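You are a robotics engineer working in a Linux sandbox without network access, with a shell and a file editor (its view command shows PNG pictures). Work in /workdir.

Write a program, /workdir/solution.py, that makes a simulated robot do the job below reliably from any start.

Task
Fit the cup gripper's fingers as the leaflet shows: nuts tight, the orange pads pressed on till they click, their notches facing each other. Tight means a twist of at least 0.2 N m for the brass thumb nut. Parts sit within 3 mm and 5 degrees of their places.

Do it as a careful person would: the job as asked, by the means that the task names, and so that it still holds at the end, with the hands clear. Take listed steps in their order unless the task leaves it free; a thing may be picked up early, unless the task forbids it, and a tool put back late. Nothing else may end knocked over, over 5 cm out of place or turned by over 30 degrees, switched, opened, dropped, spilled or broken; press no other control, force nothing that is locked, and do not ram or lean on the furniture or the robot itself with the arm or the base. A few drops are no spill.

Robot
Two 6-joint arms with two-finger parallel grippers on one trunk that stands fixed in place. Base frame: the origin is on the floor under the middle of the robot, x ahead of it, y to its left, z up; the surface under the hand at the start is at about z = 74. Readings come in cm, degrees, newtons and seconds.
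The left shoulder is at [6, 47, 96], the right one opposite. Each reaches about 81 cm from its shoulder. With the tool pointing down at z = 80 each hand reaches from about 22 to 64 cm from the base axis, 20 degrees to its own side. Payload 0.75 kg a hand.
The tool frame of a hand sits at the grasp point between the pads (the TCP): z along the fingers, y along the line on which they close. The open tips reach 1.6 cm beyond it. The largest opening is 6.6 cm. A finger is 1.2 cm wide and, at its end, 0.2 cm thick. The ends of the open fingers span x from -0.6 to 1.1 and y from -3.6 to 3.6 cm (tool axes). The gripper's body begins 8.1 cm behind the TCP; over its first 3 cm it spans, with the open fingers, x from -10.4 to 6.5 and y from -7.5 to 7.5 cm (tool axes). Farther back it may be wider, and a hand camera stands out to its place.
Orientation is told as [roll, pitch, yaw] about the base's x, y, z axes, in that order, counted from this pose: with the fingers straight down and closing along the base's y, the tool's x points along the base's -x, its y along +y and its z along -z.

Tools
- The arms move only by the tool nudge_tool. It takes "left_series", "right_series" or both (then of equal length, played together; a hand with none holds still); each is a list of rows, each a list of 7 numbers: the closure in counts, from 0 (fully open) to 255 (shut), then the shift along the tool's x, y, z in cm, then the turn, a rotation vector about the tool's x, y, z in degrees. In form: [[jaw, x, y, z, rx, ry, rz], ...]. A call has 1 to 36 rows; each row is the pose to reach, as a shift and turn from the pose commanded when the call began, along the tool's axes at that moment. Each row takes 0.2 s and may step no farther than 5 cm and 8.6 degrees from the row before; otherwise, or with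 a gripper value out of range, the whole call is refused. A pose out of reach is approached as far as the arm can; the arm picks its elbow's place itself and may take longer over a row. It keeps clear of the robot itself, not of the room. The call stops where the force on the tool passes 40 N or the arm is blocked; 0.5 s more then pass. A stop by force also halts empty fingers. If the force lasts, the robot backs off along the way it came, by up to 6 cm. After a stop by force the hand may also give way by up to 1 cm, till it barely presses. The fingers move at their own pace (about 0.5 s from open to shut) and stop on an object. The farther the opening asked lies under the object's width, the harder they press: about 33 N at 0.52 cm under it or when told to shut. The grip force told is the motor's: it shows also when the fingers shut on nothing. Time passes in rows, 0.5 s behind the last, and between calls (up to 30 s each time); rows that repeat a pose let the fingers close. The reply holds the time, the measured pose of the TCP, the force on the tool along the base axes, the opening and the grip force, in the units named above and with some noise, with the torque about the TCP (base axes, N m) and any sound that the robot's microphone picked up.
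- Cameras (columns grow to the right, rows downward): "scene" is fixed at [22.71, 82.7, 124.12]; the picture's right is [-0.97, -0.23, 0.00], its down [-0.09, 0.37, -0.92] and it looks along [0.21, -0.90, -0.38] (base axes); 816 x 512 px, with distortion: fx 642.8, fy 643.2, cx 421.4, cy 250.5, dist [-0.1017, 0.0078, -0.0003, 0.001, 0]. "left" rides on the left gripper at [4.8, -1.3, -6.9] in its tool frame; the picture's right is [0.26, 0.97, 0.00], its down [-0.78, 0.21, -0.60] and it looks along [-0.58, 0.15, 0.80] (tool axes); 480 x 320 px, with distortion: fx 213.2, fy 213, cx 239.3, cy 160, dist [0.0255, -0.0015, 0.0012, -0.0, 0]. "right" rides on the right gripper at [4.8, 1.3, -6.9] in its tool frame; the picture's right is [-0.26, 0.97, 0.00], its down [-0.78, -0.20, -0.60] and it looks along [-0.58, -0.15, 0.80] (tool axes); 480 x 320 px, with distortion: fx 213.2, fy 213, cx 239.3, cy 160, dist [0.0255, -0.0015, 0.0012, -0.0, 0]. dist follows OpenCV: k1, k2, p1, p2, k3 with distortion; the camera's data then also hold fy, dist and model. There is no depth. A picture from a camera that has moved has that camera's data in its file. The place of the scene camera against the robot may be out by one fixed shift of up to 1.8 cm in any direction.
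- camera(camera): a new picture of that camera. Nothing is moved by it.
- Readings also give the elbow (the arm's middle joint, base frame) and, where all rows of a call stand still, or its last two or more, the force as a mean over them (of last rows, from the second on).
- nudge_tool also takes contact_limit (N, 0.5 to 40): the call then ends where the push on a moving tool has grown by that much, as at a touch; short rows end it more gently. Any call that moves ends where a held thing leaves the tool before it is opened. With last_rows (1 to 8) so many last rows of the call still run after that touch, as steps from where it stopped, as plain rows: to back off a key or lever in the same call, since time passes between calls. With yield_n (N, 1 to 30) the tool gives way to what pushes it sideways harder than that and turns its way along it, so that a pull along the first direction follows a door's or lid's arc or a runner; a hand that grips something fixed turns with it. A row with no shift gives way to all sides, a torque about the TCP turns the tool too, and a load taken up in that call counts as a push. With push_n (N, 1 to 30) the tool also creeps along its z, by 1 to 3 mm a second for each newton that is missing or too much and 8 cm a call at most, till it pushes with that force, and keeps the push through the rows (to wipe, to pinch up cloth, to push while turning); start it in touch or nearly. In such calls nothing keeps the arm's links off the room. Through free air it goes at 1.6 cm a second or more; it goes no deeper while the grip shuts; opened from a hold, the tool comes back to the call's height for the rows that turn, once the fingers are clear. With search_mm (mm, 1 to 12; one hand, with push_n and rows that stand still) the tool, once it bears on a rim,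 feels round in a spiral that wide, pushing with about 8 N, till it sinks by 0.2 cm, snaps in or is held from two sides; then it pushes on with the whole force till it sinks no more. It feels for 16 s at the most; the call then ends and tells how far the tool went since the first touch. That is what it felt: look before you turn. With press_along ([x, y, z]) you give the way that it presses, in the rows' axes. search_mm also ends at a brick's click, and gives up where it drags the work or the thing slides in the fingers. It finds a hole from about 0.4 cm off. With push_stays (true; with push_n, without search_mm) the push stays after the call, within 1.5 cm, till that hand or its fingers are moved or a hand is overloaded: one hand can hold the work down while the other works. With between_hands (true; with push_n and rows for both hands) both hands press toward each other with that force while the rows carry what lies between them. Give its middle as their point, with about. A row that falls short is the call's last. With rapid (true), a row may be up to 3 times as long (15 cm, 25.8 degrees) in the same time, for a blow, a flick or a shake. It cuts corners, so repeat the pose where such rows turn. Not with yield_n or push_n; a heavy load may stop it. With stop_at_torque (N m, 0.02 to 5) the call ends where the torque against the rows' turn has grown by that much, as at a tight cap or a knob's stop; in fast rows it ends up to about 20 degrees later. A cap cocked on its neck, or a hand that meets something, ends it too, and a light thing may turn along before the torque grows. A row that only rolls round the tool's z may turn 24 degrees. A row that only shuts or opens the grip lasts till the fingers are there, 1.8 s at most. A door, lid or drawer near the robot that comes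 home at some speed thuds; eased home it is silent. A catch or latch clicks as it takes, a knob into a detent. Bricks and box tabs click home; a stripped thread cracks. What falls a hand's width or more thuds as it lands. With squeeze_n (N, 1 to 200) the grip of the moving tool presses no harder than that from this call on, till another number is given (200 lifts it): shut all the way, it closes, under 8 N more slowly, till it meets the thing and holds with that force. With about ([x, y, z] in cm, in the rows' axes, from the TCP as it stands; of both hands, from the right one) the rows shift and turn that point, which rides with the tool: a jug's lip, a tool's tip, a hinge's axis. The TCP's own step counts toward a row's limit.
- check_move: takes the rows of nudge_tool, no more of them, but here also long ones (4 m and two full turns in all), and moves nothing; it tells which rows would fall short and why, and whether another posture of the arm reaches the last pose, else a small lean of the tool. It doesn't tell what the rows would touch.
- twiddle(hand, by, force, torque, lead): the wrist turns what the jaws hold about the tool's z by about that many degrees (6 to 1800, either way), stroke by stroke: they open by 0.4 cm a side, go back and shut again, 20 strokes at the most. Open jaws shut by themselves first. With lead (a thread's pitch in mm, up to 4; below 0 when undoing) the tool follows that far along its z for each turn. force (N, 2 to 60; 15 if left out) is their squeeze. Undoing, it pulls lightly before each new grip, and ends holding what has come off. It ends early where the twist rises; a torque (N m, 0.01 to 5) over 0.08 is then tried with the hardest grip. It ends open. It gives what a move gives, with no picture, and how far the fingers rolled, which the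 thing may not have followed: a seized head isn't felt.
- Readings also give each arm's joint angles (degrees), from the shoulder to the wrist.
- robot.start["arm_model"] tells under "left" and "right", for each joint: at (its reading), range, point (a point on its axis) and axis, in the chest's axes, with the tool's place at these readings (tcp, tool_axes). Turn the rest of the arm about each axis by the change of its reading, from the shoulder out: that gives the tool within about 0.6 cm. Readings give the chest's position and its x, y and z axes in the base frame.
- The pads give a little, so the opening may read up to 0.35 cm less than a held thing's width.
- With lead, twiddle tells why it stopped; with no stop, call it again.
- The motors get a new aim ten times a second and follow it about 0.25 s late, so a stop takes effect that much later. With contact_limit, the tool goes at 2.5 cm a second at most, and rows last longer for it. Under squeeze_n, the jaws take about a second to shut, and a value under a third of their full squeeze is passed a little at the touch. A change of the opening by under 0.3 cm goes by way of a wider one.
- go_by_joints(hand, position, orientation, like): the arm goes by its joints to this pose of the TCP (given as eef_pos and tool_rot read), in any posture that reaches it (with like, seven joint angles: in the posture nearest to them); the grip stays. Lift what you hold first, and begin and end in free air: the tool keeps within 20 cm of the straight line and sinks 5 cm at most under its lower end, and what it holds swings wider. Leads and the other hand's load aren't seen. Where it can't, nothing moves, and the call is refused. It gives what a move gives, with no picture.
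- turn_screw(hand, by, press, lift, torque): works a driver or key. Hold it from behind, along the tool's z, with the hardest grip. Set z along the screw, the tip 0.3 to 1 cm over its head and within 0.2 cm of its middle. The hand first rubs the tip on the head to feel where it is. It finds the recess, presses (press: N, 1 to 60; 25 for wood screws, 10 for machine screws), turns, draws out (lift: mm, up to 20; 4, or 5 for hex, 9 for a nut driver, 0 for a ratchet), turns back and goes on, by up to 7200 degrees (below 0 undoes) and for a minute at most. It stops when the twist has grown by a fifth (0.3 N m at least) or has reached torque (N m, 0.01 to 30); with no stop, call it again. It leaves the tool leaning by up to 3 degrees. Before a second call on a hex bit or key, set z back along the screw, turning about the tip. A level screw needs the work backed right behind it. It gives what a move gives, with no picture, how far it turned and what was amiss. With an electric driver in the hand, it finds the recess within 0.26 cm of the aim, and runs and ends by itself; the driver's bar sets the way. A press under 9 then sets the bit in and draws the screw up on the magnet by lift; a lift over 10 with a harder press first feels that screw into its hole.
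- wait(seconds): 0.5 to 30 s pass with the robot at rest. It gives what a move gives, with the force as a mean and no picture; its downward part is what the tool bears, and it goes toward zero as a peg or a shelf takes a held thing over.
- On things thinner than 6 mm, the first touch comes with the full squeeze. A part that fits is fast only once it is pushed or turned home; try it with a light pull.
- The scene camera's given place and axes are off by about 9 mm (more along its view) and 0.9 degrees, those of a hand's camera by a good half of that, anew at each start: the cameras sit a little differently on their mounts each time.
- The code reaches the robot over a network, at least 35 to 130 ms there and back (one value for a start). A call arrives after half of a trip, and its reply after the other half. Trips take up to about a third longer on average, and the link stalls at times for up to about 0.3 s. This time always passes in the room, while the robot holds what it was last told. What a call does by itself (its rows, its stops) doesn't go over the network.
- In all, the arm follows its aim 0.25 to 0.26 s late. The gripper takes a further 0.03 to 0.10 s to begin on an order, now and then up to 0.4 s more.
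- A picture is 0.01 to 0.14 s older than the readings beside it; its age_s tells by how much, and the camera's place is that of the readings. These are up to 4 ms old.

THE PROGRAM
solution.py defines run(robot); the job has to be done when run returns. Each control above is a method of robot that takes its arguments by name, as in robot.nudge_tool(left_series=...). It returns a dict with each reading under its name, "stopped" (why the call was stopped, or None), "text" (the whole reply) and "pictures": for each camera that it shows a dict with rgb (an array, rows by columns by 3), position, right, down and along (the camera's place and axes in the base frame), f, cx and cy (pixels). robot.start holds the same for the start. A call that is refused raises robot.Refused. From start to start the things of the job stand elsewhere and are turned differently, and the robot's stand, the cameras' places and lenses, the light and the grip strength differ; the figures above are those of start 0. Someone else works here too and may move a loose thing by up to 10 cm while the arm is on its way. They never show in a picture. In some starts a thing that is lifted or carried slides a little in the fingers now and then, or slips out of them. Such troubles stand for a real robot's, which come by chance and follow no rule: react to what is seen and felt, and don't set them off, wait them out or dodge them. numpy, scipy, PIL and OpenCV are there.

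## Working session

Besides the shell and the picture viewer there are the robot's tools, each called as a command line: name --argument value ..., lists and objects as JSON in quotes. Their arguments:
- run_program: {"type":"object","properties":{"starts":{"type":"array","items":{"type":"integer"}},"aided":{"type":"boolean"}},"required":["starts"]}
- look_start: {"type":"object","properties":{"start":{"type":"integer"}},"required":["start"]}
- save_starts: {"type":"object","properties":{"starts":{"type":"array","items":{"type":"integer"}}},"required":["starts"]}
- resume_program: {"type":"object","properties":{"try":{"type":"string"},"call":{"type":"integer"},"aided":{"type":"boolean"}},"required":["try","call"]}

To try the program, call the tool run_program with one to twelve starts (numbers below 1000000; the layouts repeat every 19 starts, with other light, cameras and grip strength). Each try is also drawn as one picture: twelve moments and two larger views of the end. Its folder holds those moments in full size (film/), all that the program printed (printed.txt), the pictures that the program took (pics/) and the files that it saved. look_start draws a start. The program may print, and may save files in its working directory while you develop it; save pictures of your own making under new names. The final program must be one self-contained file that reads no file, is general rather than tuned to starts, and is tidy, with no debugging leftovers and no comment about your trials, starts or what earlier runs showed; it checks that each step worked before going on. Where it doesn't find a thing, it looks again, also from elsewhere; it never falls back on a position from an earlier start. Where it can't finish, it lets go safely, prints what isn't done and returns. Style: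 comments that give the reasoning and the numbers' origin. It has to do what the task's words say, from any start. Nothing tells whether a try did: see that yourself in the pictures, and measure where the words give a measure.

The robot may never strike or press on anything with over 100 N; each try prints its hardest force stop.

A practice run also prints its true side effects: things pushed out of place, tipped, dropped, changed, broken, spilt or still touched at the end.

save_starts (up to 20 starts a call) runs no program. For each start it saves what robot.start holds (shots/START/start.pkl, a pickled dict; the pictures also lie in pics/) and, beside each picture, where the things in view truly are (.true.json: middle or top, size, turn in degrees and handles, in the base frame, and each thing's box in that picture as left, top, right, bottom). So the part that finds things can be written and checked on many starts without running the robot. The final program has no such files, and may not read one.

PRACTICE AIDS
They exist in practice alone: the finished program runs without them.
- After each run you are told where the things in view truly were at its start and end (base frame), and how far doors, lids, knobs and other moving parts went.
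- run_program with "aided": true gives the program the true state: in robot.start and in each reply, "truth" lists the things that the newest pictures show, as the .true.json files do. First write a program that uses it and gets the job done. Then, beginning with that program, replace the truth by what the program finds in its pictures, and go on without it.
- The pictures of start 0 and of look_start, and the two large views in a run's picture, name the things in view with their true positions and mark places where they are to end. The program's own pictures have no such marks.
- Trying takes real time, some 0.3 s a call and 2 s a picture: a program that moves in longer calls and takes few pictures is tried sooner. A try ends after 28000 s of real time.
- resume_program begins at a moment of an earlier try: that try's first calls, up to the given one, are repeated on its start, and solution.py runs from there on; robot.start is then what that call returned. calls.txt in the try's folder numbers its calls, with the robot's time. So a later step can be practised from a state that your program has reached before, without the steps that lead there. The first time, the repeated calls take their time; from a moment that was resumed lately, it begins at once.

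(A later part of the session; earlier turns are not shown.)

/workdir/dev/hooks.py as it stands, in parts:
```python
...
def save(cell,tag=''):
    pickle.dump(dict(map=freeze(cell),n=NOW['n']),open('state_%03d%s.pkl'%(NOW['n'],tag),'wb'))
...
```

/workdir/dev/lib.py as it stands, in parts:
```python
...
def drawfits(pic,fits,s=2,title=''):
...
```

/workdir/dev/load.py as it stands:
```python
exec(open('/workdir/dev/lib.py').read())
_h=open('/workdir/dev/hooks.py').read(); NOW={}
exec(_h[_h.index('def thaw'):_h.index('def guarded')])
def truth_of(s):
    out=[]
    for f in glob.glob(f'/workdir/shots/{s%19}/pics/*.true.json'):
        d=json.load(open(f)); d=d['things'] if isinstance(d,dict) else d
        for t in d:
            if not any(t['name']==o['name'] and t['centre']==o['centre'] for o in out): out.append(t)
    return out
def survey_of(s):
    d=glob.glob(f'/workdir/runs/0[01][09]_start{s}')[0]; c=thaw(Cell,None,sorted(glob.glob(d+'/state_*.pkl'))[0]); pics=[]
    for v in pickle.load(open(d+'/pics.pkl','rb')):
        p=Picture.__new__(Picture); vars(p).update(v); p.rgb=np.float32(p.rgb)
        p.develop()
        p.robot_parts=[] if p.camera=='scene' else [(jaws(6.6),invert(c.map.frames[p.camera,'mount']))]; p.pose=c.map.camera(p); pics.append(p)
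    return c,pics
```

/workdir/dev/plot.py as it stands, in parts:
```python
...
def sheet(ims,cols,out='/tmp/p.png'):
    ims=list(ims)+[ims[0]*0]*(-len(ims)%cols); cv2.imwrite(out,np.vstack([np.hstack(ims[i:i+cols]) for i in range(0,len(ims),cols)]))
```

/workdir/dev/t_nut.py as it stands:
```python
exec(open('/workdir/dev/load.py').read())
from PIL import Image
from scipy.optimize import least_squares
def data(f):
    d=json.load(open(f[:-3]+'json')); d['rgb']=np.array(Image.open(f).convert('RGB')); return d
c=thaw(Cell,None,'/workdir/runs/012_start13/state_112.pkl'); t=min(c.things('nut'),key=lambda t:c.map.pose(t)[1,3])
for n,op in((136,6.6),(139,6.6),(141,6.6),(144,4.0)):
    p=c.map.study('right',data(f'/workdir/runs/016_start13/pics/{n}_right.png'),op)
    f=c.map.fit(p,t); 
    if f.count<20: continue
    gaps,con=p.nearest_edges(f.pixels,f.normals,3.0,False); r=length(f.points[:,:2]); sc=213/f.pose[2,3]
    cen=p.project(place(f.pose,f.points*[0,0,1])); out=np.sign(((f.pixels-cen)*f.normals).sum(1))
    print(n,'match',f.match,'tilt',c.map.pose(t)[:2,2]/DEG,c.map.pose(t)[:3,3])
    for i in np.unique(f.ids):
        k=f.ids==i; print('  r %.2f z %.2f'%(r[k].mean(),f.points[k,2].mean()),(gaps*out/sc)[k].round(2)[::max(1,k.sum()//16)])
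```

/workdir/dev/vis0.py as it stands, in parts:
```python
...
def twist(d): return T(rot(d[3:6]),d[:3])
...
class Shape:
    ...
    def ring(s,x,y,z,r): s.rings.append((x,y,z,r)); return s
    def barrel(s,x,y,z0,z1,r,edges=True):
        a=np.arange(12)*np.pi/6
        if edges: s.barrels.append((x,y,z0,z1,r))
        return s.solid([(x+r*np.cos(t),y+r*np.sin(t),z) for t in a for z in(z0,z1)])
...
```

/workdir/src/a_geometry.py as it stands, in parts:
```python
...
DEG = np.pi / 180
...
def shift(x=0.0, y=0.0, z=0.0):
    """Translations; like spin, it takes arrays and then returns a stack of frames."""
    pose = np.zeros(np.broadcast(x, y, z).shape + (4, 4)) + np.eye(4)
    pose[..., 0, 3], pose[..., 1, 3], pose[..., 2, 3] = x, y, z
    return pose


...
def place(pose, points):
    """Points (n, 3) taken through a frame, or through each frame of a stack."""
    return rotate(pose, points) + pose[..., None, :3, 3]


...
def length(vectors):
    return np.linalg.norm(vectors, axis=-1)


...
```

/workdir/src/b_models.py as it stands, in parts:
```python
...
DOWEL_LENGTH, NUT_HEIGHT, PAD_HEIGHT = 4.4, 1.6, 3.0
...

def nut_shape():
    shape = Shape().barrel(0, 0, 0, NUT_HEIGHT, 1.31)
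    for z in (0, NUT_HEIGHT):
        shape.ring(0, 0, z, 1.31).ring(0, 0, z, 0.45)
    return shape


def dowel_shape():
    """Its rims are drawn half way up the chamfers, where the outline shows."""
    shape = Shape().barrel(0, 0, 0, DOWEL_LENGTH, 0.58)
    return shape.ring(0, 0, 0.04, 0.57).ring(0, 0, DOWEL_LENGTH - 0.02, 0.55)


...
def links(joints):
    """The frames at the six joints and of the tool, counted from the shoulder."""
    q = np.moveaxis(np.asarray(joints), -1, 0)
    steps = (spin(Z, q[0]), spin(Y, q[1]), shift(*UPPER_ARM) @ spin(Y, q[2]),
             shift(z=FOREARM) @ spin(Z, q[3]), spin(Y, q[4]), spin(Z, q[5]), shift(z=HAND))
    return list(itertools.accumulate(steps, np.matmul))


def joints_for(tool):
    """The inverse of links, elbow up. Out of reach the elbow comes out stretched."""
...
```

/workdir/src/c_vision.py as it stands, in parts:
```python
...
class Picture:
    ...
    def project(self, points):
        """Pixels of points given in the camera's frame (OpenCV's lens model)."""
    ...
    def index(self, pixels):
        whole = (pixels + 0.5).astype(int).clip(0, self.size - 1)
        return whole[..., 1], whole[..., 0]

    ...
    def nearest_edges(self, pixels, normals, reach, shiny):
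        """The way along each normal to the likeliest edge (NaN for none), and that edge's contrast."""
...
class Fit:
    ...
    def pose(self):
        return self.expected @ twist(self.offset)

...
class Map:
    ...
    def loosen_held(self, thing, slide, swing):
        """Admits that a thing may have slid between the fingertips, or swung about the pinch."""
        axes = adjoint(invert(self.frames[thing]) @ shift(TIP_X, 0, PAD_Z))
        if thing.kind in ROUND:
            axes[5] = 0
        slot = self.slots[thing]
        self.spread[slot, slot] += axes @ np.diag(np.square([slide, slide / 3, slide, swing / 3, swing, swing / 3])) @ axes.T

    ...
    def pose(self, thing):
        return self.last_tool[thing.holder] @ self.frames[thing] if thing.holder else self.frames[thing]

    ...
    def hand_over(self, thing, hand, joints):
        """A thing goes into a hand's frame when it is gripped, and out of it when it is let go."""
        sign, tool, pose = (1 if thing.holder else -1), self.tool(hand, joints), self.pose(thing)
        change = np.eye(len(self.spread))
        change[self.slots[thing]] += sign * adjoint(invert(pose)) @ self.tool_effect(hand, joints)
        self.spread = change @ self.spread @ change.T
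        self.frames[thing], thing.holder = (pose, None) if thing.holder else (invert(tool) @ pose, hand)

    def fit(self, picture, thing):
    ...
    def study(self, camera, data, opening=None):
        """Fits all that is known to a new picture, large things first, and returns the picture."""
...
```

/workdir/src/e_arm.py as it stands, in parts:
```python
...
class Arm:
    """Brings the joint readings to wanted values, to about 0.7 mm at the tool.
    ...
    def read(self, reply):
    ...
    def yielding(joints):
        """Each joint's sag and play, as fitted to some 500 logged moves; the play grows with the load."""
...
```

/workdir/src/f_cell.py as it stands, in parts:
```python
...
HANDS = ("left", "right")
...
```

```bash
cd /workdir; cat >> dev/t_nut.py <<'EOF'
c.map.hand_over(t,'right',p.joints); c.map.loosen_held(t,.1,.01*DEG); ims=[]
for n,op in((147,2.57),(150,2.57),(152,2.57)):
    p=c.map.study('right',data(f'/workdir/runs/016_start13/pics/{n}_right.png'),op)
    f=c.map.fit(p,t); 
    gaps,con=p.nearest_edges(f.pixels,f.normals,3.0,False); r=length(f.points[:,:2]); sc=213/f.pose[2,3]
    cen=p.project(place(f.pose,f.points*[0,0,1])); out=np.sign(((f.pixels-cen)*f.normals).sum(1))
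    print(n,'match',f.match,c.map.frames[t][:3,3])
    for i in np.unique(f.ids):
        k=f.ids==i; print('  r %.2f z %.2f'%(r[k].mean(),f.points[k,2].mean()),(gaps*out/sc)[k].round(2)[::max(1,k.sum()//16)])
    ims.append(drawfits(p,[f],6)[600:1140,1140:1680])
sheet(ims,3)
EOF
python3 dev/t_nut.py | tail -18
```

```text
  r 1.31 z 0.83 [0.04 0.06 0.05 0.02 0.01]
147 match 0.6228921914800646 [ 0.15 -0.01  2.01]
  r 1.31 z 0.00 [-0.13 -0.14   nan   nan   nan   nan   nan   nan   nan   nan   nan -0.14 -0.14 -0.11 -0.1  -0.07 -0.04 -0.01  0.03  0.07]
  r 1.31 z 1.60 [ 0.02 -0.    0.01  0.   -0.01 -0.   -0.   -0.01 -0.02 -0.01  0.    0.02  0.07  0.    0.08  0.06  0.01  0.02]
  r 0.44 z 1.60 [-0.04 -0.05  0.06  0.06  0.05  0.05  0.06  0.08 -0.02  0.04  0.05  0.04  0.04  0.03  0.04  0.05  0.   -0.02]
  r 1.31 z 1.44 [-0.04]
  r 1.31 z 0.81 [0.04 0.03 0.08 0.07 0.07]
150 match 0.5181848514966879 [ 0.15 -0.01  2.01]
  r 1.31 z 0.00 [-0.13 -0.14   nan   nan   nan  0.04  0.03  0.01  0.03  0.05  0.09 -0.03 -0.13 -0.12 -0.1  -0.08 -0.03 -0.    0.01  0.06]
  r 1.31 z 1.60 [ 0.01 -0.01 -0.01 -0.03  0.   -0.   -0.02 -0.   -0.03 -0.02   nan -0.02   nan  0.07  0.04  0.05  0.    0.01]
  r 0.44 z 1.60 [-0.04 -0.04  0.06  0.05  0.05  0.05  0.06  0.07  0.06  0.03  0.05  0.05  0.05  0.05  0.06  0.05  0.01 -0.02 -0.02]
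  r 1.31 z 0.81 [0.02 0.05 0.07 0.07 0.07]
152 match 0.5017641783734466 [ 0.15 -0.01  2.01]
  r 1.31 z 0.00 [-0.12 -0.13 -0.15 -0.15   nan   nan   nan   nan   nan   nan  0.05 -0.13 -0.12 -0.1  -0.08 -0.05 -0.03  0.    0.03  0.07]
  r 1.31 z 1.60 [ 0.01 -0.02 -0.   -0.   -0.02 -0.02 -0.02 -0.01 -0.03 -0.01 -0.01 -0.     nan  0.07  0.06  0.06  0.01  0.  ]
  r 0.44 z 1.60 [-0.04 -0.05  0.05  0.05  0.05  0.04  0.05  0.05  0.07  0.07  0.06  0.05  0.05 -0.04  0.06  0.07  0.07 -0.   -0.02 -0.02]
  r 1.31 z 1.44 [-0.04]
  r 1.31 z 0.91 [ 0.04 -0.05  0.08  0.08  0.06]
```

View /tmp/p.png

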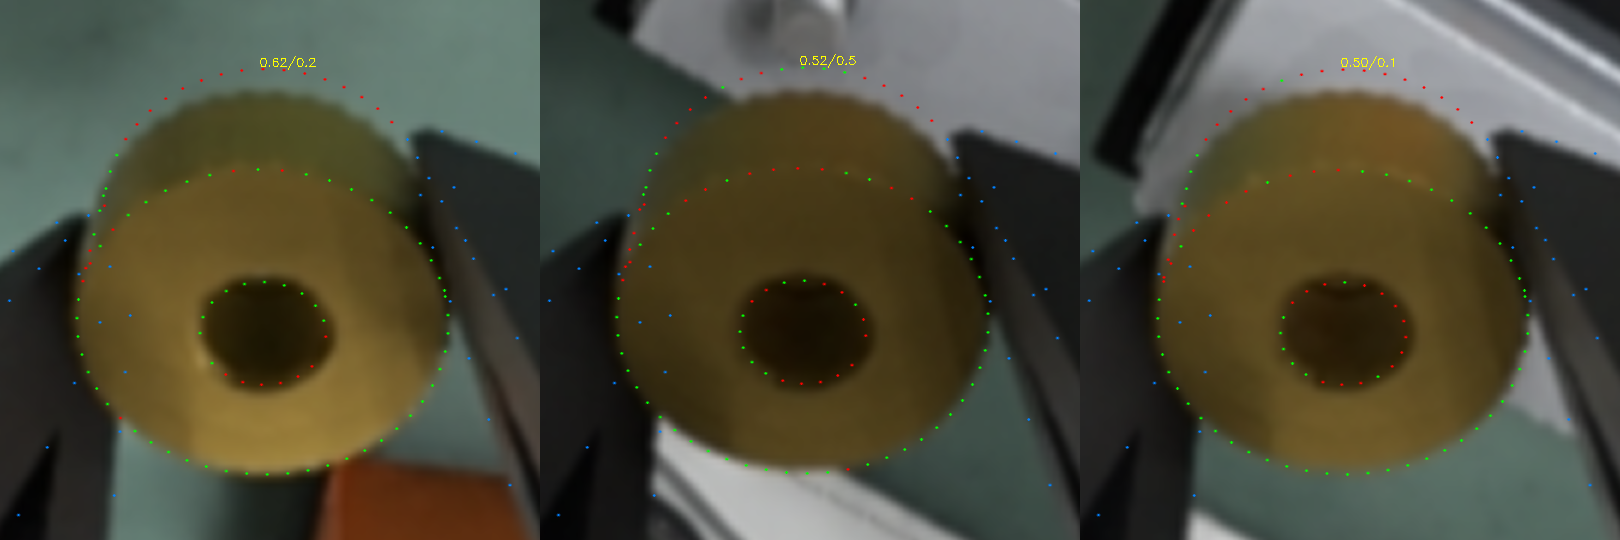

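```bash
cd /workdir; python3 - <<'EOF'
from PIL import Image
import glob,json
ims=[Image.open('runs/016_start13/pics/161_right.png').crop((200,60,290,130)).resize((450,350),Image.BICUBIC),Image.open('runs/016_start13/pics/162_right.png').crop((200,60,290,130)).resize((450,350),Image.BICUBIC)]
L=[]
for f in glob.glob('shots/*/pics/000_scene.true.json'):
    d=json.load(open(f)); d=d['things'] if isinstance(d,dict) else d
    for t in d:
        if 'nut' in t['name']:
            b=t['box']; L.append(((b[2]-b[0])*1.0,f,b))
L.sort(reverse=True)
for _,f,b in L[:4]:
    cx,cy=(b[0]+b[2])/2,(b[1]+b[3])/2; ims.append(Image.open(f.replace('.true.json','.png')).crop((cx-27,cy-21,cx+27,cy+21)).resize((450,350),Image.BICUBIC))
W=Image.new('RGB',(1350,700))
for k,i in enumerate(ims): W.paste(i,(k%3*450,k//3*350))
W.save('/tmp/p.png')
EOF
ls dev/*.png /tmp/leaf* 2>/dev/null | head
```

```text
Traceback (most recent call last):
  File "<stdin>", line 9, in <module>
KeyError: 'box'
```

View /tmp/p.png

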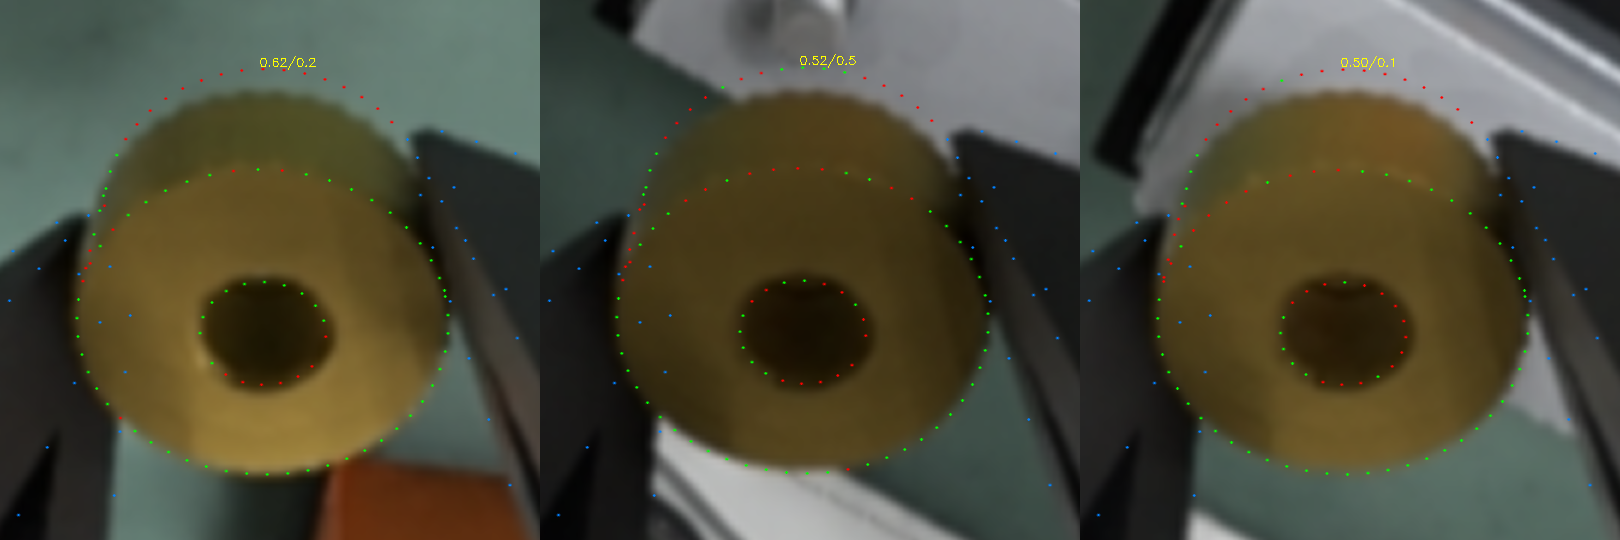

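```bash
cd /workdir; head -c 400 shots/0/pics/000_scene.true.json; python3 - <<'EOF'
from PIL import Image
import glob,json
ims=[Image.open('runs/016_start13/pics/%d_right.png'%n).crop((200,60,290,130)).resize((450,350),Image.BICUBIC) for n in (161,162)]
L=[]
for f in glob.glob('shots/*/pics/000_scene.true.json'):
    d=json.load(open(f)); d=d['things'] if isinstance(d,dict) else d
    for t in d:
        if 'nut' in t['name']:
            b=[v for k,v in t.items() if isinstance(v,list) and len(v)==4][0]; L.append(((b[2]-b[0])*1.0,f,b))
L.sort(reverse=True)
for _,f,b in L[:4]:
    cx,cy=(b[0]+b[2])/2,(b[1]+b[3])/2; ims.append(Image.open(f.replace('.true.json','.png')).crop((cx-27,cy-21,cx+27,cy+21)).resize((450,350),Image.BICUBIC))
W=Image.new('RGB',(1350,700))
for k,i in enumerate(ims): W.paste(i,(k%3*450,k//3*350))
W.save('/tmp/n.png')
EOF
```

```text
{"time_s": 0.0, "things": [{"name": "steel dowel", "centre": [56.5, 24.5, 76.2], "size": [1.2, 1.2, 4.4], "yaw": 107.0, "tilt": 0, "foot_top_z": [74.0, 78.4], "box": [257, 397, 271, 431]}, {"name": "gripper finger", "centre": [35.0, 27.6, 78.0], "size": [9.7, 3.2, 8.0], "yaw": 105.0, "tilt": 0, "foot_top_z": [74.0, 82.0], "box": [414, 394, 446, 506]}, {"name": "steel dowel", "centre": [28.2, 16.4,Traceback (most recent call last):
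  File "<stdin>", line 9, in <module>
IndexError: list index out of range
```

View /tmp/n.png

```text
The path /tmp/n.png does not exist. Please provide a valid path.
```

```bash
cd /workdir; python3 - <<'EOF'
from PIL import Image
import glob,json
ims=[Image.open('runs/016_start13/pics/%d_right.png'%n).crop((200,60,290,130)).resize((450,350),Image.BICUBIC) for n in (161,162)]
L=[]
for f in glob.glob('shots/*/pics/000_scene.true.json'):
    for t in json.load(open(f))['things']:
        if 'nut' in t['name'] and 'box' in t: b=t['box']; L.append(((b[2]-b[0])*1.0,f,b))
L.sort(reverse=True)
for _,f,b in L[:4]:
    cx,cy=(b[0]+b[2])/2,(b[1]+b[3])/2; ims.append(Image.open(f.replace('.true.json','.png')).crop((cx-27,cy-21,cx+27,cy+21)).resize((450,350),Image.BICUBIC))
W=Image.new('RGB',(1350,700))
for k,i in enumerate(ims): W.paste(i,(k%3*450,k//3*350))
W.save('/tmp/n.png')
EOF
```

```text
(no output)
```

View /tmp/n.png

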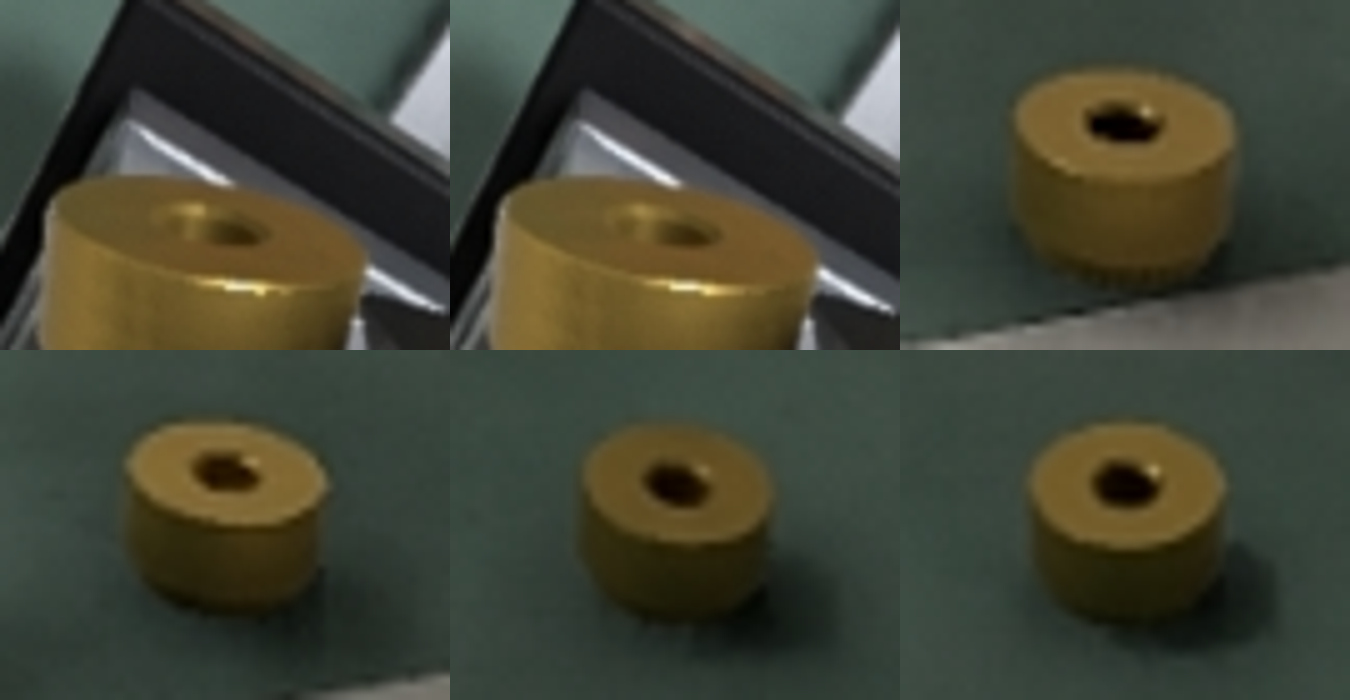

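```bash
cd /workdir; python3 - <<'EOF'
s=open('src/b_models.py').read()
a=s.index('def nut_shape'); b=s.index('def dowel_shape')
s=s[:a]+'''def nut_shape():
    """A knurled wheel on a serrated collar."""
    shape = Shape().barrel(0, 0, 0.36, NUT_HEIGHT, 1.33).barrel(0, 0, 0, 0.36, 1.15, edges=False)
    for z, radius in ((NUT_HEIGHT, 1.325), (NUT_HEIGHT, 0.49), (0.36, 1.33), (0, 1.15), (0, 0.49)):
        shape.ring(0, 0, z, radius)
    return shape


'''+s[b:]
open('src/b_models.py','w').write(s)
EOF
python3 dev/t_nut.py | cut -c1-170
```

```text
139 match 0.8944017280199666 tilt [-0.04 -0.03] [ 35.1  -21.29  73.98]
  r 1.32 z 1.60 [-0.01 -0.02 -0.01 -0.02 -0.02 -0.01 -0.   -0.01 -0.02  0.01 -0.   -0.    0.   -0.02 -0.02 -0.   -0.01 -0.   -0.03]
  r 0.48 z 1.60 [-0.05 -0.03 -0.01 -0.02 -0.01  0.01  0.    0.   -0.01 -0.01 -0.02 -0.01 -0.07 -0.1 ]
  r 1.33 z 0.36 [-0.03 -0.08 -0.19 -0.04 -0.03 -0.01  0.01  0.02 -0.   -0.02 -0.05 -0.04 -0.02   nan -0.2  -0.08 -0.05]
  r 1.33 z 1.10 [-0.03 -0.  ]
  r 1.33 z 1.10 [-0.03]
141 match 0.94215065218638 tilt [-0.05 -0.04] [ 35.1  -21.29  73.98]
  r 1.32 z 1.60 [-0.02 -0.01 -0.01 -0.01 -0.01 -0.01 -0.    0.02 -0.01 -0.   -0.01 -0.02 -0.01 -0.01  0.   -0.01]
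  r 0.48 z 1.60 [-0.1  -0.1  -0.01  0.02  0.01 -0.08 -0.06 -0.    0.02  0.03  0.    0.02 -0.    0.01  0.01  0.03  0.02 -0.1 ]
  r 1.33 z 0.36 [ 0.05 -0.03 -0.01  0.02 -0.03 -0.04 -0.03 -0.03 -0.02 -0.04 -0.03 -0.03 -0.04 -0.03 -0.04 -0.03 -0.01 -0.02 -0.01 -0.01 -0.01 -0.01  0.03]
  r 1.15 z 0.00 [0.04]
  r 1.33 z 0.98 [-0.01  0.01]
  r 1.33 z 0.94 [-0.01 -0.   -0.01]
144 match 0.8789973829753762 tilt [-0.06 -0.03] [ 35.09 -21.3   73.97]
  r 1.32 z 1.60 [-0.01 -0.01 -0.02 -0.01 -0.01 -0.01 -0.01 -0.   -0.02  0.01 -0.    0.01  0.   -0.   -0.    0.02 -0.02 -0.01]
  r 0.48 z 1.60 [-0.05  0.02  0.01  0.01  0.02  0.    0.02  0.02  0.03  0.04  0.03  0.04  0.02  0.04  0.02  0.02  0.04  0.02 -0.07 -0.08]
  r 1.33 z 0.36 [-0.02 -0.13  0.02  0.01  0.   -0.01 -0.05 -0.03 -0.02 -0.02 -0.01 -0.02 -0.03 -0.02 -0.03 -0.04 -0.02 -0.01 -0.03 -0.01 -0.01 -0.02  0.01  0.02  0.02  0.
  r 1.15 z 0.00 [ 0.03  0.01 -0.01 -0.   -0.   -0.   -0.    0.02]
  r 1.33 z 0.98 [-0.15 -0.09 -0.05 -0.03]
  r 1.33 z 0.98 [ 0.04  0.03  0.   -0.01]
147 match 0.8883739507454614 [ 0.13 -0.02  2.03]
  r 1.32 z 1.60 [ 0.   -0.02 -0.   -0.01 -0.01 -0.02 -0.01 -0.03 -0.03 -0.01 -0.    0.01  0.05  0.    0.01  0.08  0.02  0.  ]
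  r 0.48 z 1.60 [-0.09  0.02  0.02  0.01  0.02  0.01  0.02  0.02  0.04  0.04  0.01  0.01  0.01  0.01  0.01  0.01  0.01 -0.05 -0.07 -0.07]
  r 1.33 z 0.36 [-0.02 -0.03 -0.03 -0.02 -0.02 -0.03 -0.02 -0.02 -0.04 -0.02 -0.02 -0.02 -0.01 -0.01 -0.01  0.    0.01  0.03  0.02  0.09]
  r 1.15 z 0.00 [ 0.02  0.   -0.   -0.   -0.01  0.01  0.01  0.02]
  r 1.33 z 1.04 [-0.04  0.06  0.06  0.03]
150 match 0.8266109889368899 [ 0.13 -0.02  2.04]
  r 1.32 z 1.60 [-0.   -0.02 -0.03 -0.04 -0.01 -0.01 -0.03 -0.02 -0.03 -0.01 -0.   -0.03   nan  0.08  0.03  0.09 -0.01 -0.  ]
  r 0.48 z 1.60 [-0.08 -0.08  0.02  0.01  0.02  0.01  0.02  0.02  0.04  0.02  0.    0.02  0.02  0.02  0.02  0.03  0.01 -0.04 -0.07 -0.07]
  r 1.33 z 0.36 [-0.01 -0.02 -0.03 -0.01 -0.02 -0.03 -0.02 -0.02 -0.03 -0.01 -0.01 -0.   -0.   -0.01 -0.    0.02  0.01  0.02  0.07]
  r 1.15 z 0.00 [ 0.03  0.   -0.    0.   -0.    0.    0.01  0.02]
  r 1.33 z 0.98 [0.05 0.06 0.05 0.06 0.03]
152 match 0.8434244838899196 [ 0.12 -0.02  2.05]
  r 1.32 z 1.60 [-0.   -0.02 -0.02 -0.01 -0.02 -0.03 -0.03 -0.03  0.02 -0.02   nan -0.03   nan -0.02  0.05  0.09 -0.01 -0.  ]
  r 0.48 z 1.60 [-0.09  0.02  0.02  0.02  0.02  0.01  0.02  0.02  0.04  0.03  0.02  0.02  0.02  0.03  0.01  0.03  0.02 -0.05 -0.07 -0.07]
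  r 1.33 z 0.36 [-0.01 -0.02 -0.03 -0.01 -0.02 -0.03 -0.02 -0.02 -0.03 -0.01 -0.01 -0.01 -0.01 -0.   -0.    0.01  0.01  0.02 -0.04]
  r 1.15 z 0.00 [ 0.03  0.01 -0.    0.   -0.    0.01  0.01  0.03]
  r 1.33 z 0.98 [-0.01  0.06  0.06  0.06  0.03]
```

```bash
cd /workdir; sed -i 's/shape = Shape().barrel(0, 0, 0.36, NUT_HEIGHT, 1.33).barrel(0, 0, 0, 0.36, 1.15, edges=False)/shape = Shape().barrel(0, 0, 0.4, NUT_HEIGHT, 1.33).barrel(0, 0, 0, 0.4, 1.15, edges=False)/; s/((NUT_HEIGHT, 1.325), (NUT_HEIGHT, 0.49), (0.36, 1.33), (0, 1.15), (0, 0.49))/((NUT_HEIGHT, 1.32), (NUT_HEIGHT, 0.5), (0.4, 1.32), (0, 1.16), (0, 0.5))/' src/b_models.py
cat > dev/t_play.py <<'EOF'
exec(open('/workdir/dev/load.py').read())
def series(d,hand):
    s=int(d.split('start')[1]); R=pickle.load(open(d+'/rec.pkl','rb')); st=pickle.load(open(f'/workdir/shots/{s%19}/start.pkl','rb'))
    r=type('R',(),{})(); r.start=st; sh=shift(*np.add(st["chest position"], st["arm_model"][hand]["point"][1])); A=Arm(r,hand,sh); aim=A.aim; out=[]; sg=np.zeros(6); prev=A.joints
    for name,kw,o in R:
        if name!='nudge_tool' or hand+'_series' not in kw: continue
        if o['stopped']: break
        rows=np.array(kw[hand+'_series'])[:,1:]*[1,1,1,DEG,DEG,DEG]; aims=np.vstack([aim,joints_for(links(aim)[-1]@twist(rows))]); A.read(o)
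        for dq in np.diff(aims,axis=0): sg=np.where(abs(dq)>.02*DEG,np.sign(dq),sg)
        aim=aims[-1]; sag,play=A.yielding(A.joints); out.append(((A.joints-aim-sag)/DEG,sg*play/DEG,abs(A.joints-prev)/DEG,A.opening,abs(aims[-1]-aims[-2])/DEG)); prev=A.joints
    return [np.array(x) for x in zip(*out)]
if __name__=='__main__':
  for d in sorted(glob.glob('runs/01[12]_*'))+sorted(glob.glob('runs/009_*'))[:6]:
    for hand in HANDS:
        res,lead,mv,op,last=series(d,hand); txt=''
        for j in range(6):
            k=mv[:,j]>.15; A=np.c_[np.ones(k.sum()),-lead[k,j]]; x=np.linalg.lstsq(A,res[k,j],rcond=None)[0]; txt+=' %.2f(%.2f>%.2f)'%(x[1],np.std(res[k,j]+lead[k,j]),np.std(res[k,j]-A@x))
        print(d[5:],hand[0],len(res),txt)
EOF
python3 dev/t_play.py
```

```text
011_start13 l 11  0.89(0.14>0.13) 1.06(0.30>0.30) 0.95(0.49>0.49) 1.54(0.29>0.28) 2.19(0.29>0.20) 0.14(0.54>0.40)
011_start13 r 8  1.05(0.38>0.38) 1.05(0.20>0.20) 0.91(0.18>0.17) 1.50(0.23>0.22) 0.52(0.19>0.18) 1.15(0.46>0.46)
011_start6 l 27  0.71(0.17>0.15) 0.98(0.29>0.29) 1.01(0.37>0.37) 1.28(0.24>0.23) -0.28(0.42>0.37) 0.97(0.20>0.20)
011_start6 r 7  0.93(0.31>0.31) 1.11(0.17>0.16) 1.06(0.29>0.28) 0.90(0.21>0.21) 1.12(0.16>0.16) 1.37(0.25>0.21)
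012_start13 l 27  0.84(0.12>0.11) 1.07(0.23>0.22) 0.78(0.44>0.43) 1.01(0.21>0.21) 1.02(0.29>0.29) 0.43(0.35>0.27)
012_start13 r 41  0.85(0.31>0.30) 0.78(0.32>0.28) 0.75(0.48>0.46) 0.72(0.22>0.22) 0.94(0.29>0.29) 0.91(0.30>0.30)
012_start17 l 9  1.27(0.13>0.12) 1.13(0.20>0.18) 1.49(0.41>0.33) 1.40(0.17>0.15) 1.38(0.25>0.24) 1.13(0.19>0.18)
012_start17 r 7  0.91(0.25>0.25) 0.82(0.32>0.30) 0.70(0.34>0.30) 1.86(0.34>0.31) -0.38(0.21>0.16) 1.15(0.34>0.34)
009_start0 l 9  0.96(0.42>0.42) 1.09(0.35>0.35) 1.34(0.55>0.53) 1.81(0.28>0.25) 1.83(0.31>0.28) 0.52(0.44>0.40)
009_start0 r 7  0.62(0.22>0.19) 0.74(0.30>0.26) 0.45(0.57>0.49) 1.74(0.14>0.07) -0.65(0.47>0.37) 1.21(0.20>0.19)
009_start1 l 9  0.52(0.22>0.18) 0.85(0.16>0.13) 0.71(0.28>0.24) 1.62(0.14>0.10) 1.23(0.28>0.28) 0.65(0.21>0.17)
009_start1 r 7  1.48(0.38>0.36) 1.09(0.17>0.16) 1.18(0.31>0.29) 1.30(0.31>0.31) 1.06(0.25>0.25) 1.11(0.24>0.24)
009_start2 l 9  1.18(0.26>0.25) 1.06(0.19>0.18) 1.33(0.19>0.10) 1.61(0.21>0.18) 1.89(0.24>0.19) 1.35(0.34>0.31)
009_start2 r 8  1.77(0.42>0.38) 0.90(0.15>0.14) 0.83(0.14>0.11) 2.11(0.39>0.35) 0.74(0.18>0.18) 0.95(0.40>0.40)
009_start3 l 9  1.39(0.25>0.23) 1.02(0.21>0.21) 1.36(0.35>0.30) 1.21(0.26>0.26) 1.17(0.23>0.23) 0.95(0.17>0.17)
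009_start3 r 9  1.53(0.30>0.27) 1.08(0.10>0.08) 1.09(0.25>0.25) 0.67(0.22>0.21) 0.36(0.34>0.32) 1.01(0.27>0.27)
009_start4 l 9  1.17(0.16>0.15) 1.00(0.18>0.18) 0.87(0.22>0.21) 2.02(0.20>0.13) 1.13(0.10>0.10) 1.15(0.19>0.18)
009_start4 r 8  1.29(0.23>0.22) 1.04(0.15>0.15) 1.00(0.19>0.19) 1.39(0.14>0.13) 1.14(0.14>0.13) 1.48(0.31>0.23)
009_start5 l 10  1.07(0.25>0.24) 1.00(0.18>0.18) 1.07(0.29>0.29) 0.48(0.18>0.15) 0.50(0.29>0.27) 0.93(0.25>0.25)
009_start5 r 8  0.78(0.24>0.24) 0.89(0.16>0.14) 0.91(0.27>0.27) 1.80(0.24>0.20) 0.43(0.23>0.21) 0.90(0.33>0.33)
```

```bash
cd /workdir; cat > dev/t_play2.py <<'EOF'
exec(open('/workdir/dev/t_play.py').read().replace("__name__=='__main__'","0"))
D=[series(d,h) for d in sorted(glob.glob('runs/01[12]_*')) for h in HANDS]
arm=np.array([50,55,42,20,20,.5])*DEG
def test(q0,q1,r,s0,s1=0):
    E=[]
    for res,lead,mv,op,last in D:
        x=np.zeros(13); P=np.diag(np.r_[[.7**2]*6,s0**2,[s1**2]*6])
        for k in range(len(res)):
            P[:6,:6]+=np.eye(6)*(q0**2+q1**2*min(mv[k].max(),60)/60); m=mv[k]>.1
            H=np.c_[np.eye(6),-lead[k],-np.diag(lead[k])][m]; e=(res[k]+lead[k])[m]-H@x
            if m.any():
                if mv[k].max()<12 and k>2: E.append(length(e*arm[m]))
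                K=P@H.T@np.linalg.inv(H@P@H.T+r**2*np.eye(m.sum())); x=x+K@e; P=P-K@H@P
    return np.round([np.sqrt(np.mean(np.square(E))),np.median(E),len(E)],3)
np.set_printoptions(precision=3)
for a in((.08,0,.13,0),(.03,.2,.1,0),(.03,.3,.1,0),(.03,.2,.1,.2),(.03,.3,.1,.2),(.03,.3,.1,.2,.15),(.02,.3,.15,.2,.15),(.05,.3,.1,.2,.25),(.03,.3,.06,.2,.15)): print(a,test(*a))
res,lead,mv,op,last=D[5]
for k in range(8,41): print((res+lead)[k].round(2),np.sign(lead[k]).astype(int),mv[k].round(1),op[k])
EOF
python3 dev/t_play2.py | cut -c1-150
```

```text
(0.08, 0, 0.13, 0) [ 0.438  0.256 62.   ]
(0.03, 0.2, 0.1, 0) [ 0.449  0.277 62.   ]
(0.03, 0.3, 0.1, 0) [ 0.45  0.29 62.  ]
(0.03, 0.2, 0.1, 0.2) [ 0.445  0.288 62.   ]
(0.03, 0.3, 0.1, 0.2) [ 0.447  0.289 62.   ]
(0.03, 0.3, 0.1, 0.2, 0.15) [ 0.449  0.3   62.   ]
(0.02, 0.3, 0.15, 0.2, 0.15) [ 0.45   0.288 62.   ]
(0.05, 0.3, 0.1, 0.2, 0.25) [ 0.448  0.299 62.   ]
(0.03, 0.3, 0.06, 0.2, 0.15) [ 0.449  0.304 62.   ]
[ 0.16  0.42 -0.36 -0.04  0.31 -0.15] [ 1  1  1 -1 -1  1] [0.  4.  1.1 0.1 4.8 0.1] 6.59
[ 0.18  0.51 -0.31 -0.23  0.27  0.05] [ 1  1  1 -1 -1  1] [0.  0.1 0.1 0.2 0.  0.2] 2.58
[ 0.02  0.77 -1.08  0.13  0.5   0.05] [ 1  1 -1  1 -1  1] [0.  3.5 1.3 0.3 2.7 0. ] 2.58
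[ 0.06  0.88 -1.26  0.1   0.27  0.05] [ 1  1 -1  1 -1  1] [0.  0.1 0.2 0.  0.2 0. ] 1.07
[ 0.04  0.28  0.01  0.05  0.13 -0.06] [ 1 -1 -1 -1  1  1] [0.  3.6 0.8 0.  4.7 0.1] 1.07
[-0.23 -0.08 -0.75 -0.17  0.24  0.03] [-1  1 -1 -1 -1  1] [25.5  7.7  5.4  0.1 15.   5.2] 1.07
[ 0.04 -0.04  0.64 -0.24 -0.43  0.1 ] [ 1  1  1 -1 -1  1] [0.6 1.  5.2 0.2 5.  0.3] 1.07
[ 0.05  0.28 -0.02 -0.04 -0.08 -0.23] [-1  1 -1  1 -1 -1] [0.  0.9 0.9 0.3 0.3 0.4] 1.07
[ 0.05  0.37 -0.81 -0.28  0.49  0.03] [-1 -1 -1 -1 -1  1] [0.  0.  0.8 0.3 0.2 0.4] 1.07
[-0.03  0.22  0.13 -0.04 -0.04 -0.08] [-1  1  1  1 -1 -1] [0.1 0.1 2.  0.3 2.2 0.2] 1.07
[ 0.17  0.27 -0.17 -0.34  0.36 -0.05] [ 1  1  1 -1 -1  1] [0.2 0.6 0.5 0.3 0.9 0. ] 1.07
[ 0.16  0.56 -0.18 -0.25  0.31  0.05] [ 1  1  1 -1 -1  1] [0.  0.3 0.  0.1 0.1 0.1] 2.56
[ 0.08  0.3  -0.33 -0.12  0.33  0.4 ] [-1 -1 -1 -1  1  1] [ 0.   3.7  7.   0.1 10.5  0.5] 2.56
[ 0.05  0.26 -0.44 -0.33  0.34  0.4 ] [-1 -1 -1 -1  1  1] [0.  0.  0.1 0.2 0.  0. ] 6.56
[-0.47 -0.24 -0.23  0.03  0.2  -0.79] [-1 -1  1 -1 -1 -1] [43.9 67.7 52.   3.1 11.5  4.1] 6.56
[ 0.52  0.25 -0.2  -0.18  0.19  0.4 ] [ 1  1 -1 -1  1 -1] [23.3 56.2 16.4  6.   5.  26.4] 6.56
[ 0.19  0.36 -0.39 -0.2   0.23 -0.16] [-1  1  1 -1 -1 -1] [1.2 1.8 5.2 0.8 7.3 0.5] 6.56
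[ 0.16  0.42 -0.19 -0.22  0.01 -0.16] [-1  1  1 -1 -1 -1] [0.  0.1 0.2 0.  0.2 0. ] 2.77
[ 0.23  0.19 -0.14 -0.27  0.19  0.17] [-1  1  1 -1 -1  1] [0.4 1.9 2.8 0.6 4.7 0.9] 2.77
[ 0.21  0.22  0.06 -0.28 -0.03  0.17] [-1  1  1 -1 -1  1] [0.  0.  0.2 0.  0.2 0. ] 1.35
[ 0.06  0.26  0.37  0.06 -0.18  0.03] [-1 -1 -1  1  1 -1] [0.2 4.3 0.8 0.7 5.3 1.1] 1.35
[ 0.43  0.49 -0.48 -0.21 -0.35 -0.02] [ 1  1 -1 -1 -1 -1] [29.2 10.6 44.6  3.  10.9 96.7] 1.35
[ 0.24  0.5  -0.26 -0.31  0.08  0.01] [-1  1  1 -1 -1  1] [0.3 0.2 4.4 0.1 3.6 1.1] 1.35
[ 0.14  0.58  0.25  0.05 -0.27  0.16] [ 1  1  1  1 -1  1] [0.1 0.1 1.3 0.2 1.3 0.3] 1.35
[ 0.15  0.48 -0.42 -0.12  0.42 -0.2 ] [ 1 -1 -1 -1  1 -1] [0.1 0.  0.9 0.2 0.9 0.5] 1.35
[ 0.2   0.6  -0.12  0.28  0.13  0.21] [ 1  1  1  1 -1  1] [0.  0.2 1.5 0.4 1.8 0.8] 1.35
[ 0.24  0.73 -0.46 -0.07  0.45 -0.01] [ 1  1  1 -1 -1 -1] [0.  0.3 0.5 0.4 0.7 0. ] 1.35
[ 0.3   0.76  0.01 -0.28  0.12  0.06] [ 1  1  1 -1 -1  1] [0.1 0.  1.6 0.3 1.8 0.4] 1.35
[ 0.06  0.26  0.62  0.31 -0.46  0.19] [-1  1  1  1 -1  1] [0.2 0.1 1.6 0.5 1.8 0.4] 1.35
[0.25 0.35 0.7  0.   0.1  0.28] [ 1  1  1 -1 -1  1] [0.2 0.4 0.1 0.4 0.5 0.1] 1.35
[ 0.26  0.35  0.71 -0.09 -0.4   0.29] [ 1  1  1 -1 -1  1] [0.  0.  0.  0.1 0.5 0. ] 2.75
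[ 0.03 -0.51  1.3  -0.13 -0.66  0.31] [ 1 -1 -1  1  1 -1] [0.9 5.1 4.3 0.3 9.1 0.7] 2.75
[ 0.08 -0.63  1.27 -0.15 -0.68 -0.09] [ 1 -1 -1  1  1 -1] [0.  0.1 0.  0.  0.  0.4] 6.6
```

```bash
cd /workdir; cat > dev/t_play3.py <<'EOF'
exec(open('/workdir/dev/load.py').read())
def moves(d,hand):
    s=int(d.split('start')[1]); R=pickle.load(open(d+'/rec.pkl','rb')); st=pickle.load(open(f'/workdir/shots/{s%19}/start.pkl','rb'))
    r=type('R',(),{})(); r.start=st; sh=shift(*np.add(st["chest position"], st["arm_model"][hand]["point"][1])); A=Arm(r,hand,sh); out=[]; q=A.joints; dirn=np.zeros(6); first=True; off=np.zeros(6)
    for name,kw,o in R:
        if name!='nudge_tool' or hand+'_series' not in kw: continue
        rows=np.array(kw[hand+'_series'])[:,1:]*[1,1,1,DEG,DEG,DEG]; A.read(o)
        if not abs(rows).max(): q=A.joints; continue
        sag0,play=A.yielding(q); sag1,play1=A.yielding(A.joints); a0=q-sag0+dirn*play
        aims=joints_for(links(a0)[-1]@twist(rows)); da=aims[-1]-a0; dq=A.joints-q
        new=np.where(abs(dq)>.12*DEG,np.sign(dq),np.where(np.sign(da)==dirn,dirn,0))
        if abs(dq).max()<12*DEG and not o['stopped'] and o[hand+'_ft_force'][2]<5: out.append((dirn,new,(da+sag1-sag0)/DEG,dq/DEG,play1/DEG,len(rows)))
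        dirn=new*(abs(dq).max()<25*DEG)+(abs(dq).max()>=25*DEG)*np.sign(aims[-1]-np.vstack([a0,aims])[-2]); q=A.joints
    return out
if __name__=='__main__':
  for d in sys.argv[1:]:
   for hand in HANDS:
    M=moves(d,hand)
    if len(M)<6: continue
    d0,d1,da,dq,pl,n=[np.array(x) for x in zip(*M)]; print(d,hand)
    for j in range(6):
        rv=d0[:,j]*d1[:,j]<0; sm=(d0[:,j]*d1[:,j]>0)
        print('  j',j,'play %.2f'%pl[:,j].mean(),'rev',((da-dq)[rv,j]*d1[rv,j]/2/pl[rv,j]).round(1)[:14],'same sd %.2f mean %.2f'%(np.std(((dq-da)*d1)[sm,j]),np.mean(((dq-da)*d1)[sm,j])),sm.sum())
EOF
python3 dev/t_play3.py runs/011_start6 runs/012_start13 2>&1 | cut -c1-170
```

```text
runs/011_start6 left
  j 0 play 0.26 rev [0.8 0.8] same sd 0.12 mean -0.01 7
  j 1 play 0.80 rev [1.1 0.7 1.  1.2] same sd 0.41 mean 0.15 4
  j 2 play 0.51 rev [1.4 0.7 1.3] same sd 0.59 mean 0.04 7
  j 3 play 0.18 rev [-0.3 -1.2  0.5] same sd 0.29 mean 0.05 5
  j 4 play 0.18 rev [ 1.4 -0.2 -0.3] same sd 0.55 mean 0.06 8
  j 5 play 0.36 rev [1.  1.5 0.7] same sd 0.23 mean -0.07 7
runs/012_start13 left
  j 0 play 0.26 rev [0.5 0.8] same sd 0.13 mean 0.04 4
  j 1 play 0.80 rev [1.3 1.1 0.2 1. ] same sd 0.15 mean -0.02 7
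  j 2 play 0.52 rev [0.1 0.5 1.3 0.3] same sd 0.16 mean -0.07 7
  j 3 play 0.15 rev [ 0.4  0.3  0.2 -0.6] same sd 0.11 mean 0.04 3
  j 4 play 0.16 rev [ 0.1 -0.2 -0.1 -0.9 -1. ] same sd 0.24 mean -0.20 6
  j 5 play 0.38 rev [0.5 0.1 0.5] same sd 0.25 mean -0.01 4
runs/012_start13 right
  j 0 play 0.26 rev [0.4 0.7 0.6] same sd 0.15 mean -0.11 6
  j 1 play 0.82 rev [0.7 0.8 1.  0.6] same sd 0.18 mean 0.13 9
  j 2 play 0.51 rev [0.2 0.3 0.2 1.1 1.3 1.3 0.7 0.3 0.8] same sd 0.68 mean -0.04 10
  j 3 play 0.16 rev [-0.2  0.3  0.2  0.2  0.  -0.4 -0.   0.5 -0.2 -0.  -0.7  0.1  1.1] same sd 0.09 mean 0.05 5
  j 4 play 0.14 rev [ 1.2 -1.5 -2.   1.3  1.1  1.5 -1.5  0.1  1.5] same sd 0.42 mean 0.02 12
  j 5 play 0.36 rev [0.6 0.6 0.8 0.6 0.8 1.  0.5 0.4 1. ] same sd 0.19 mean 0.20 5
```

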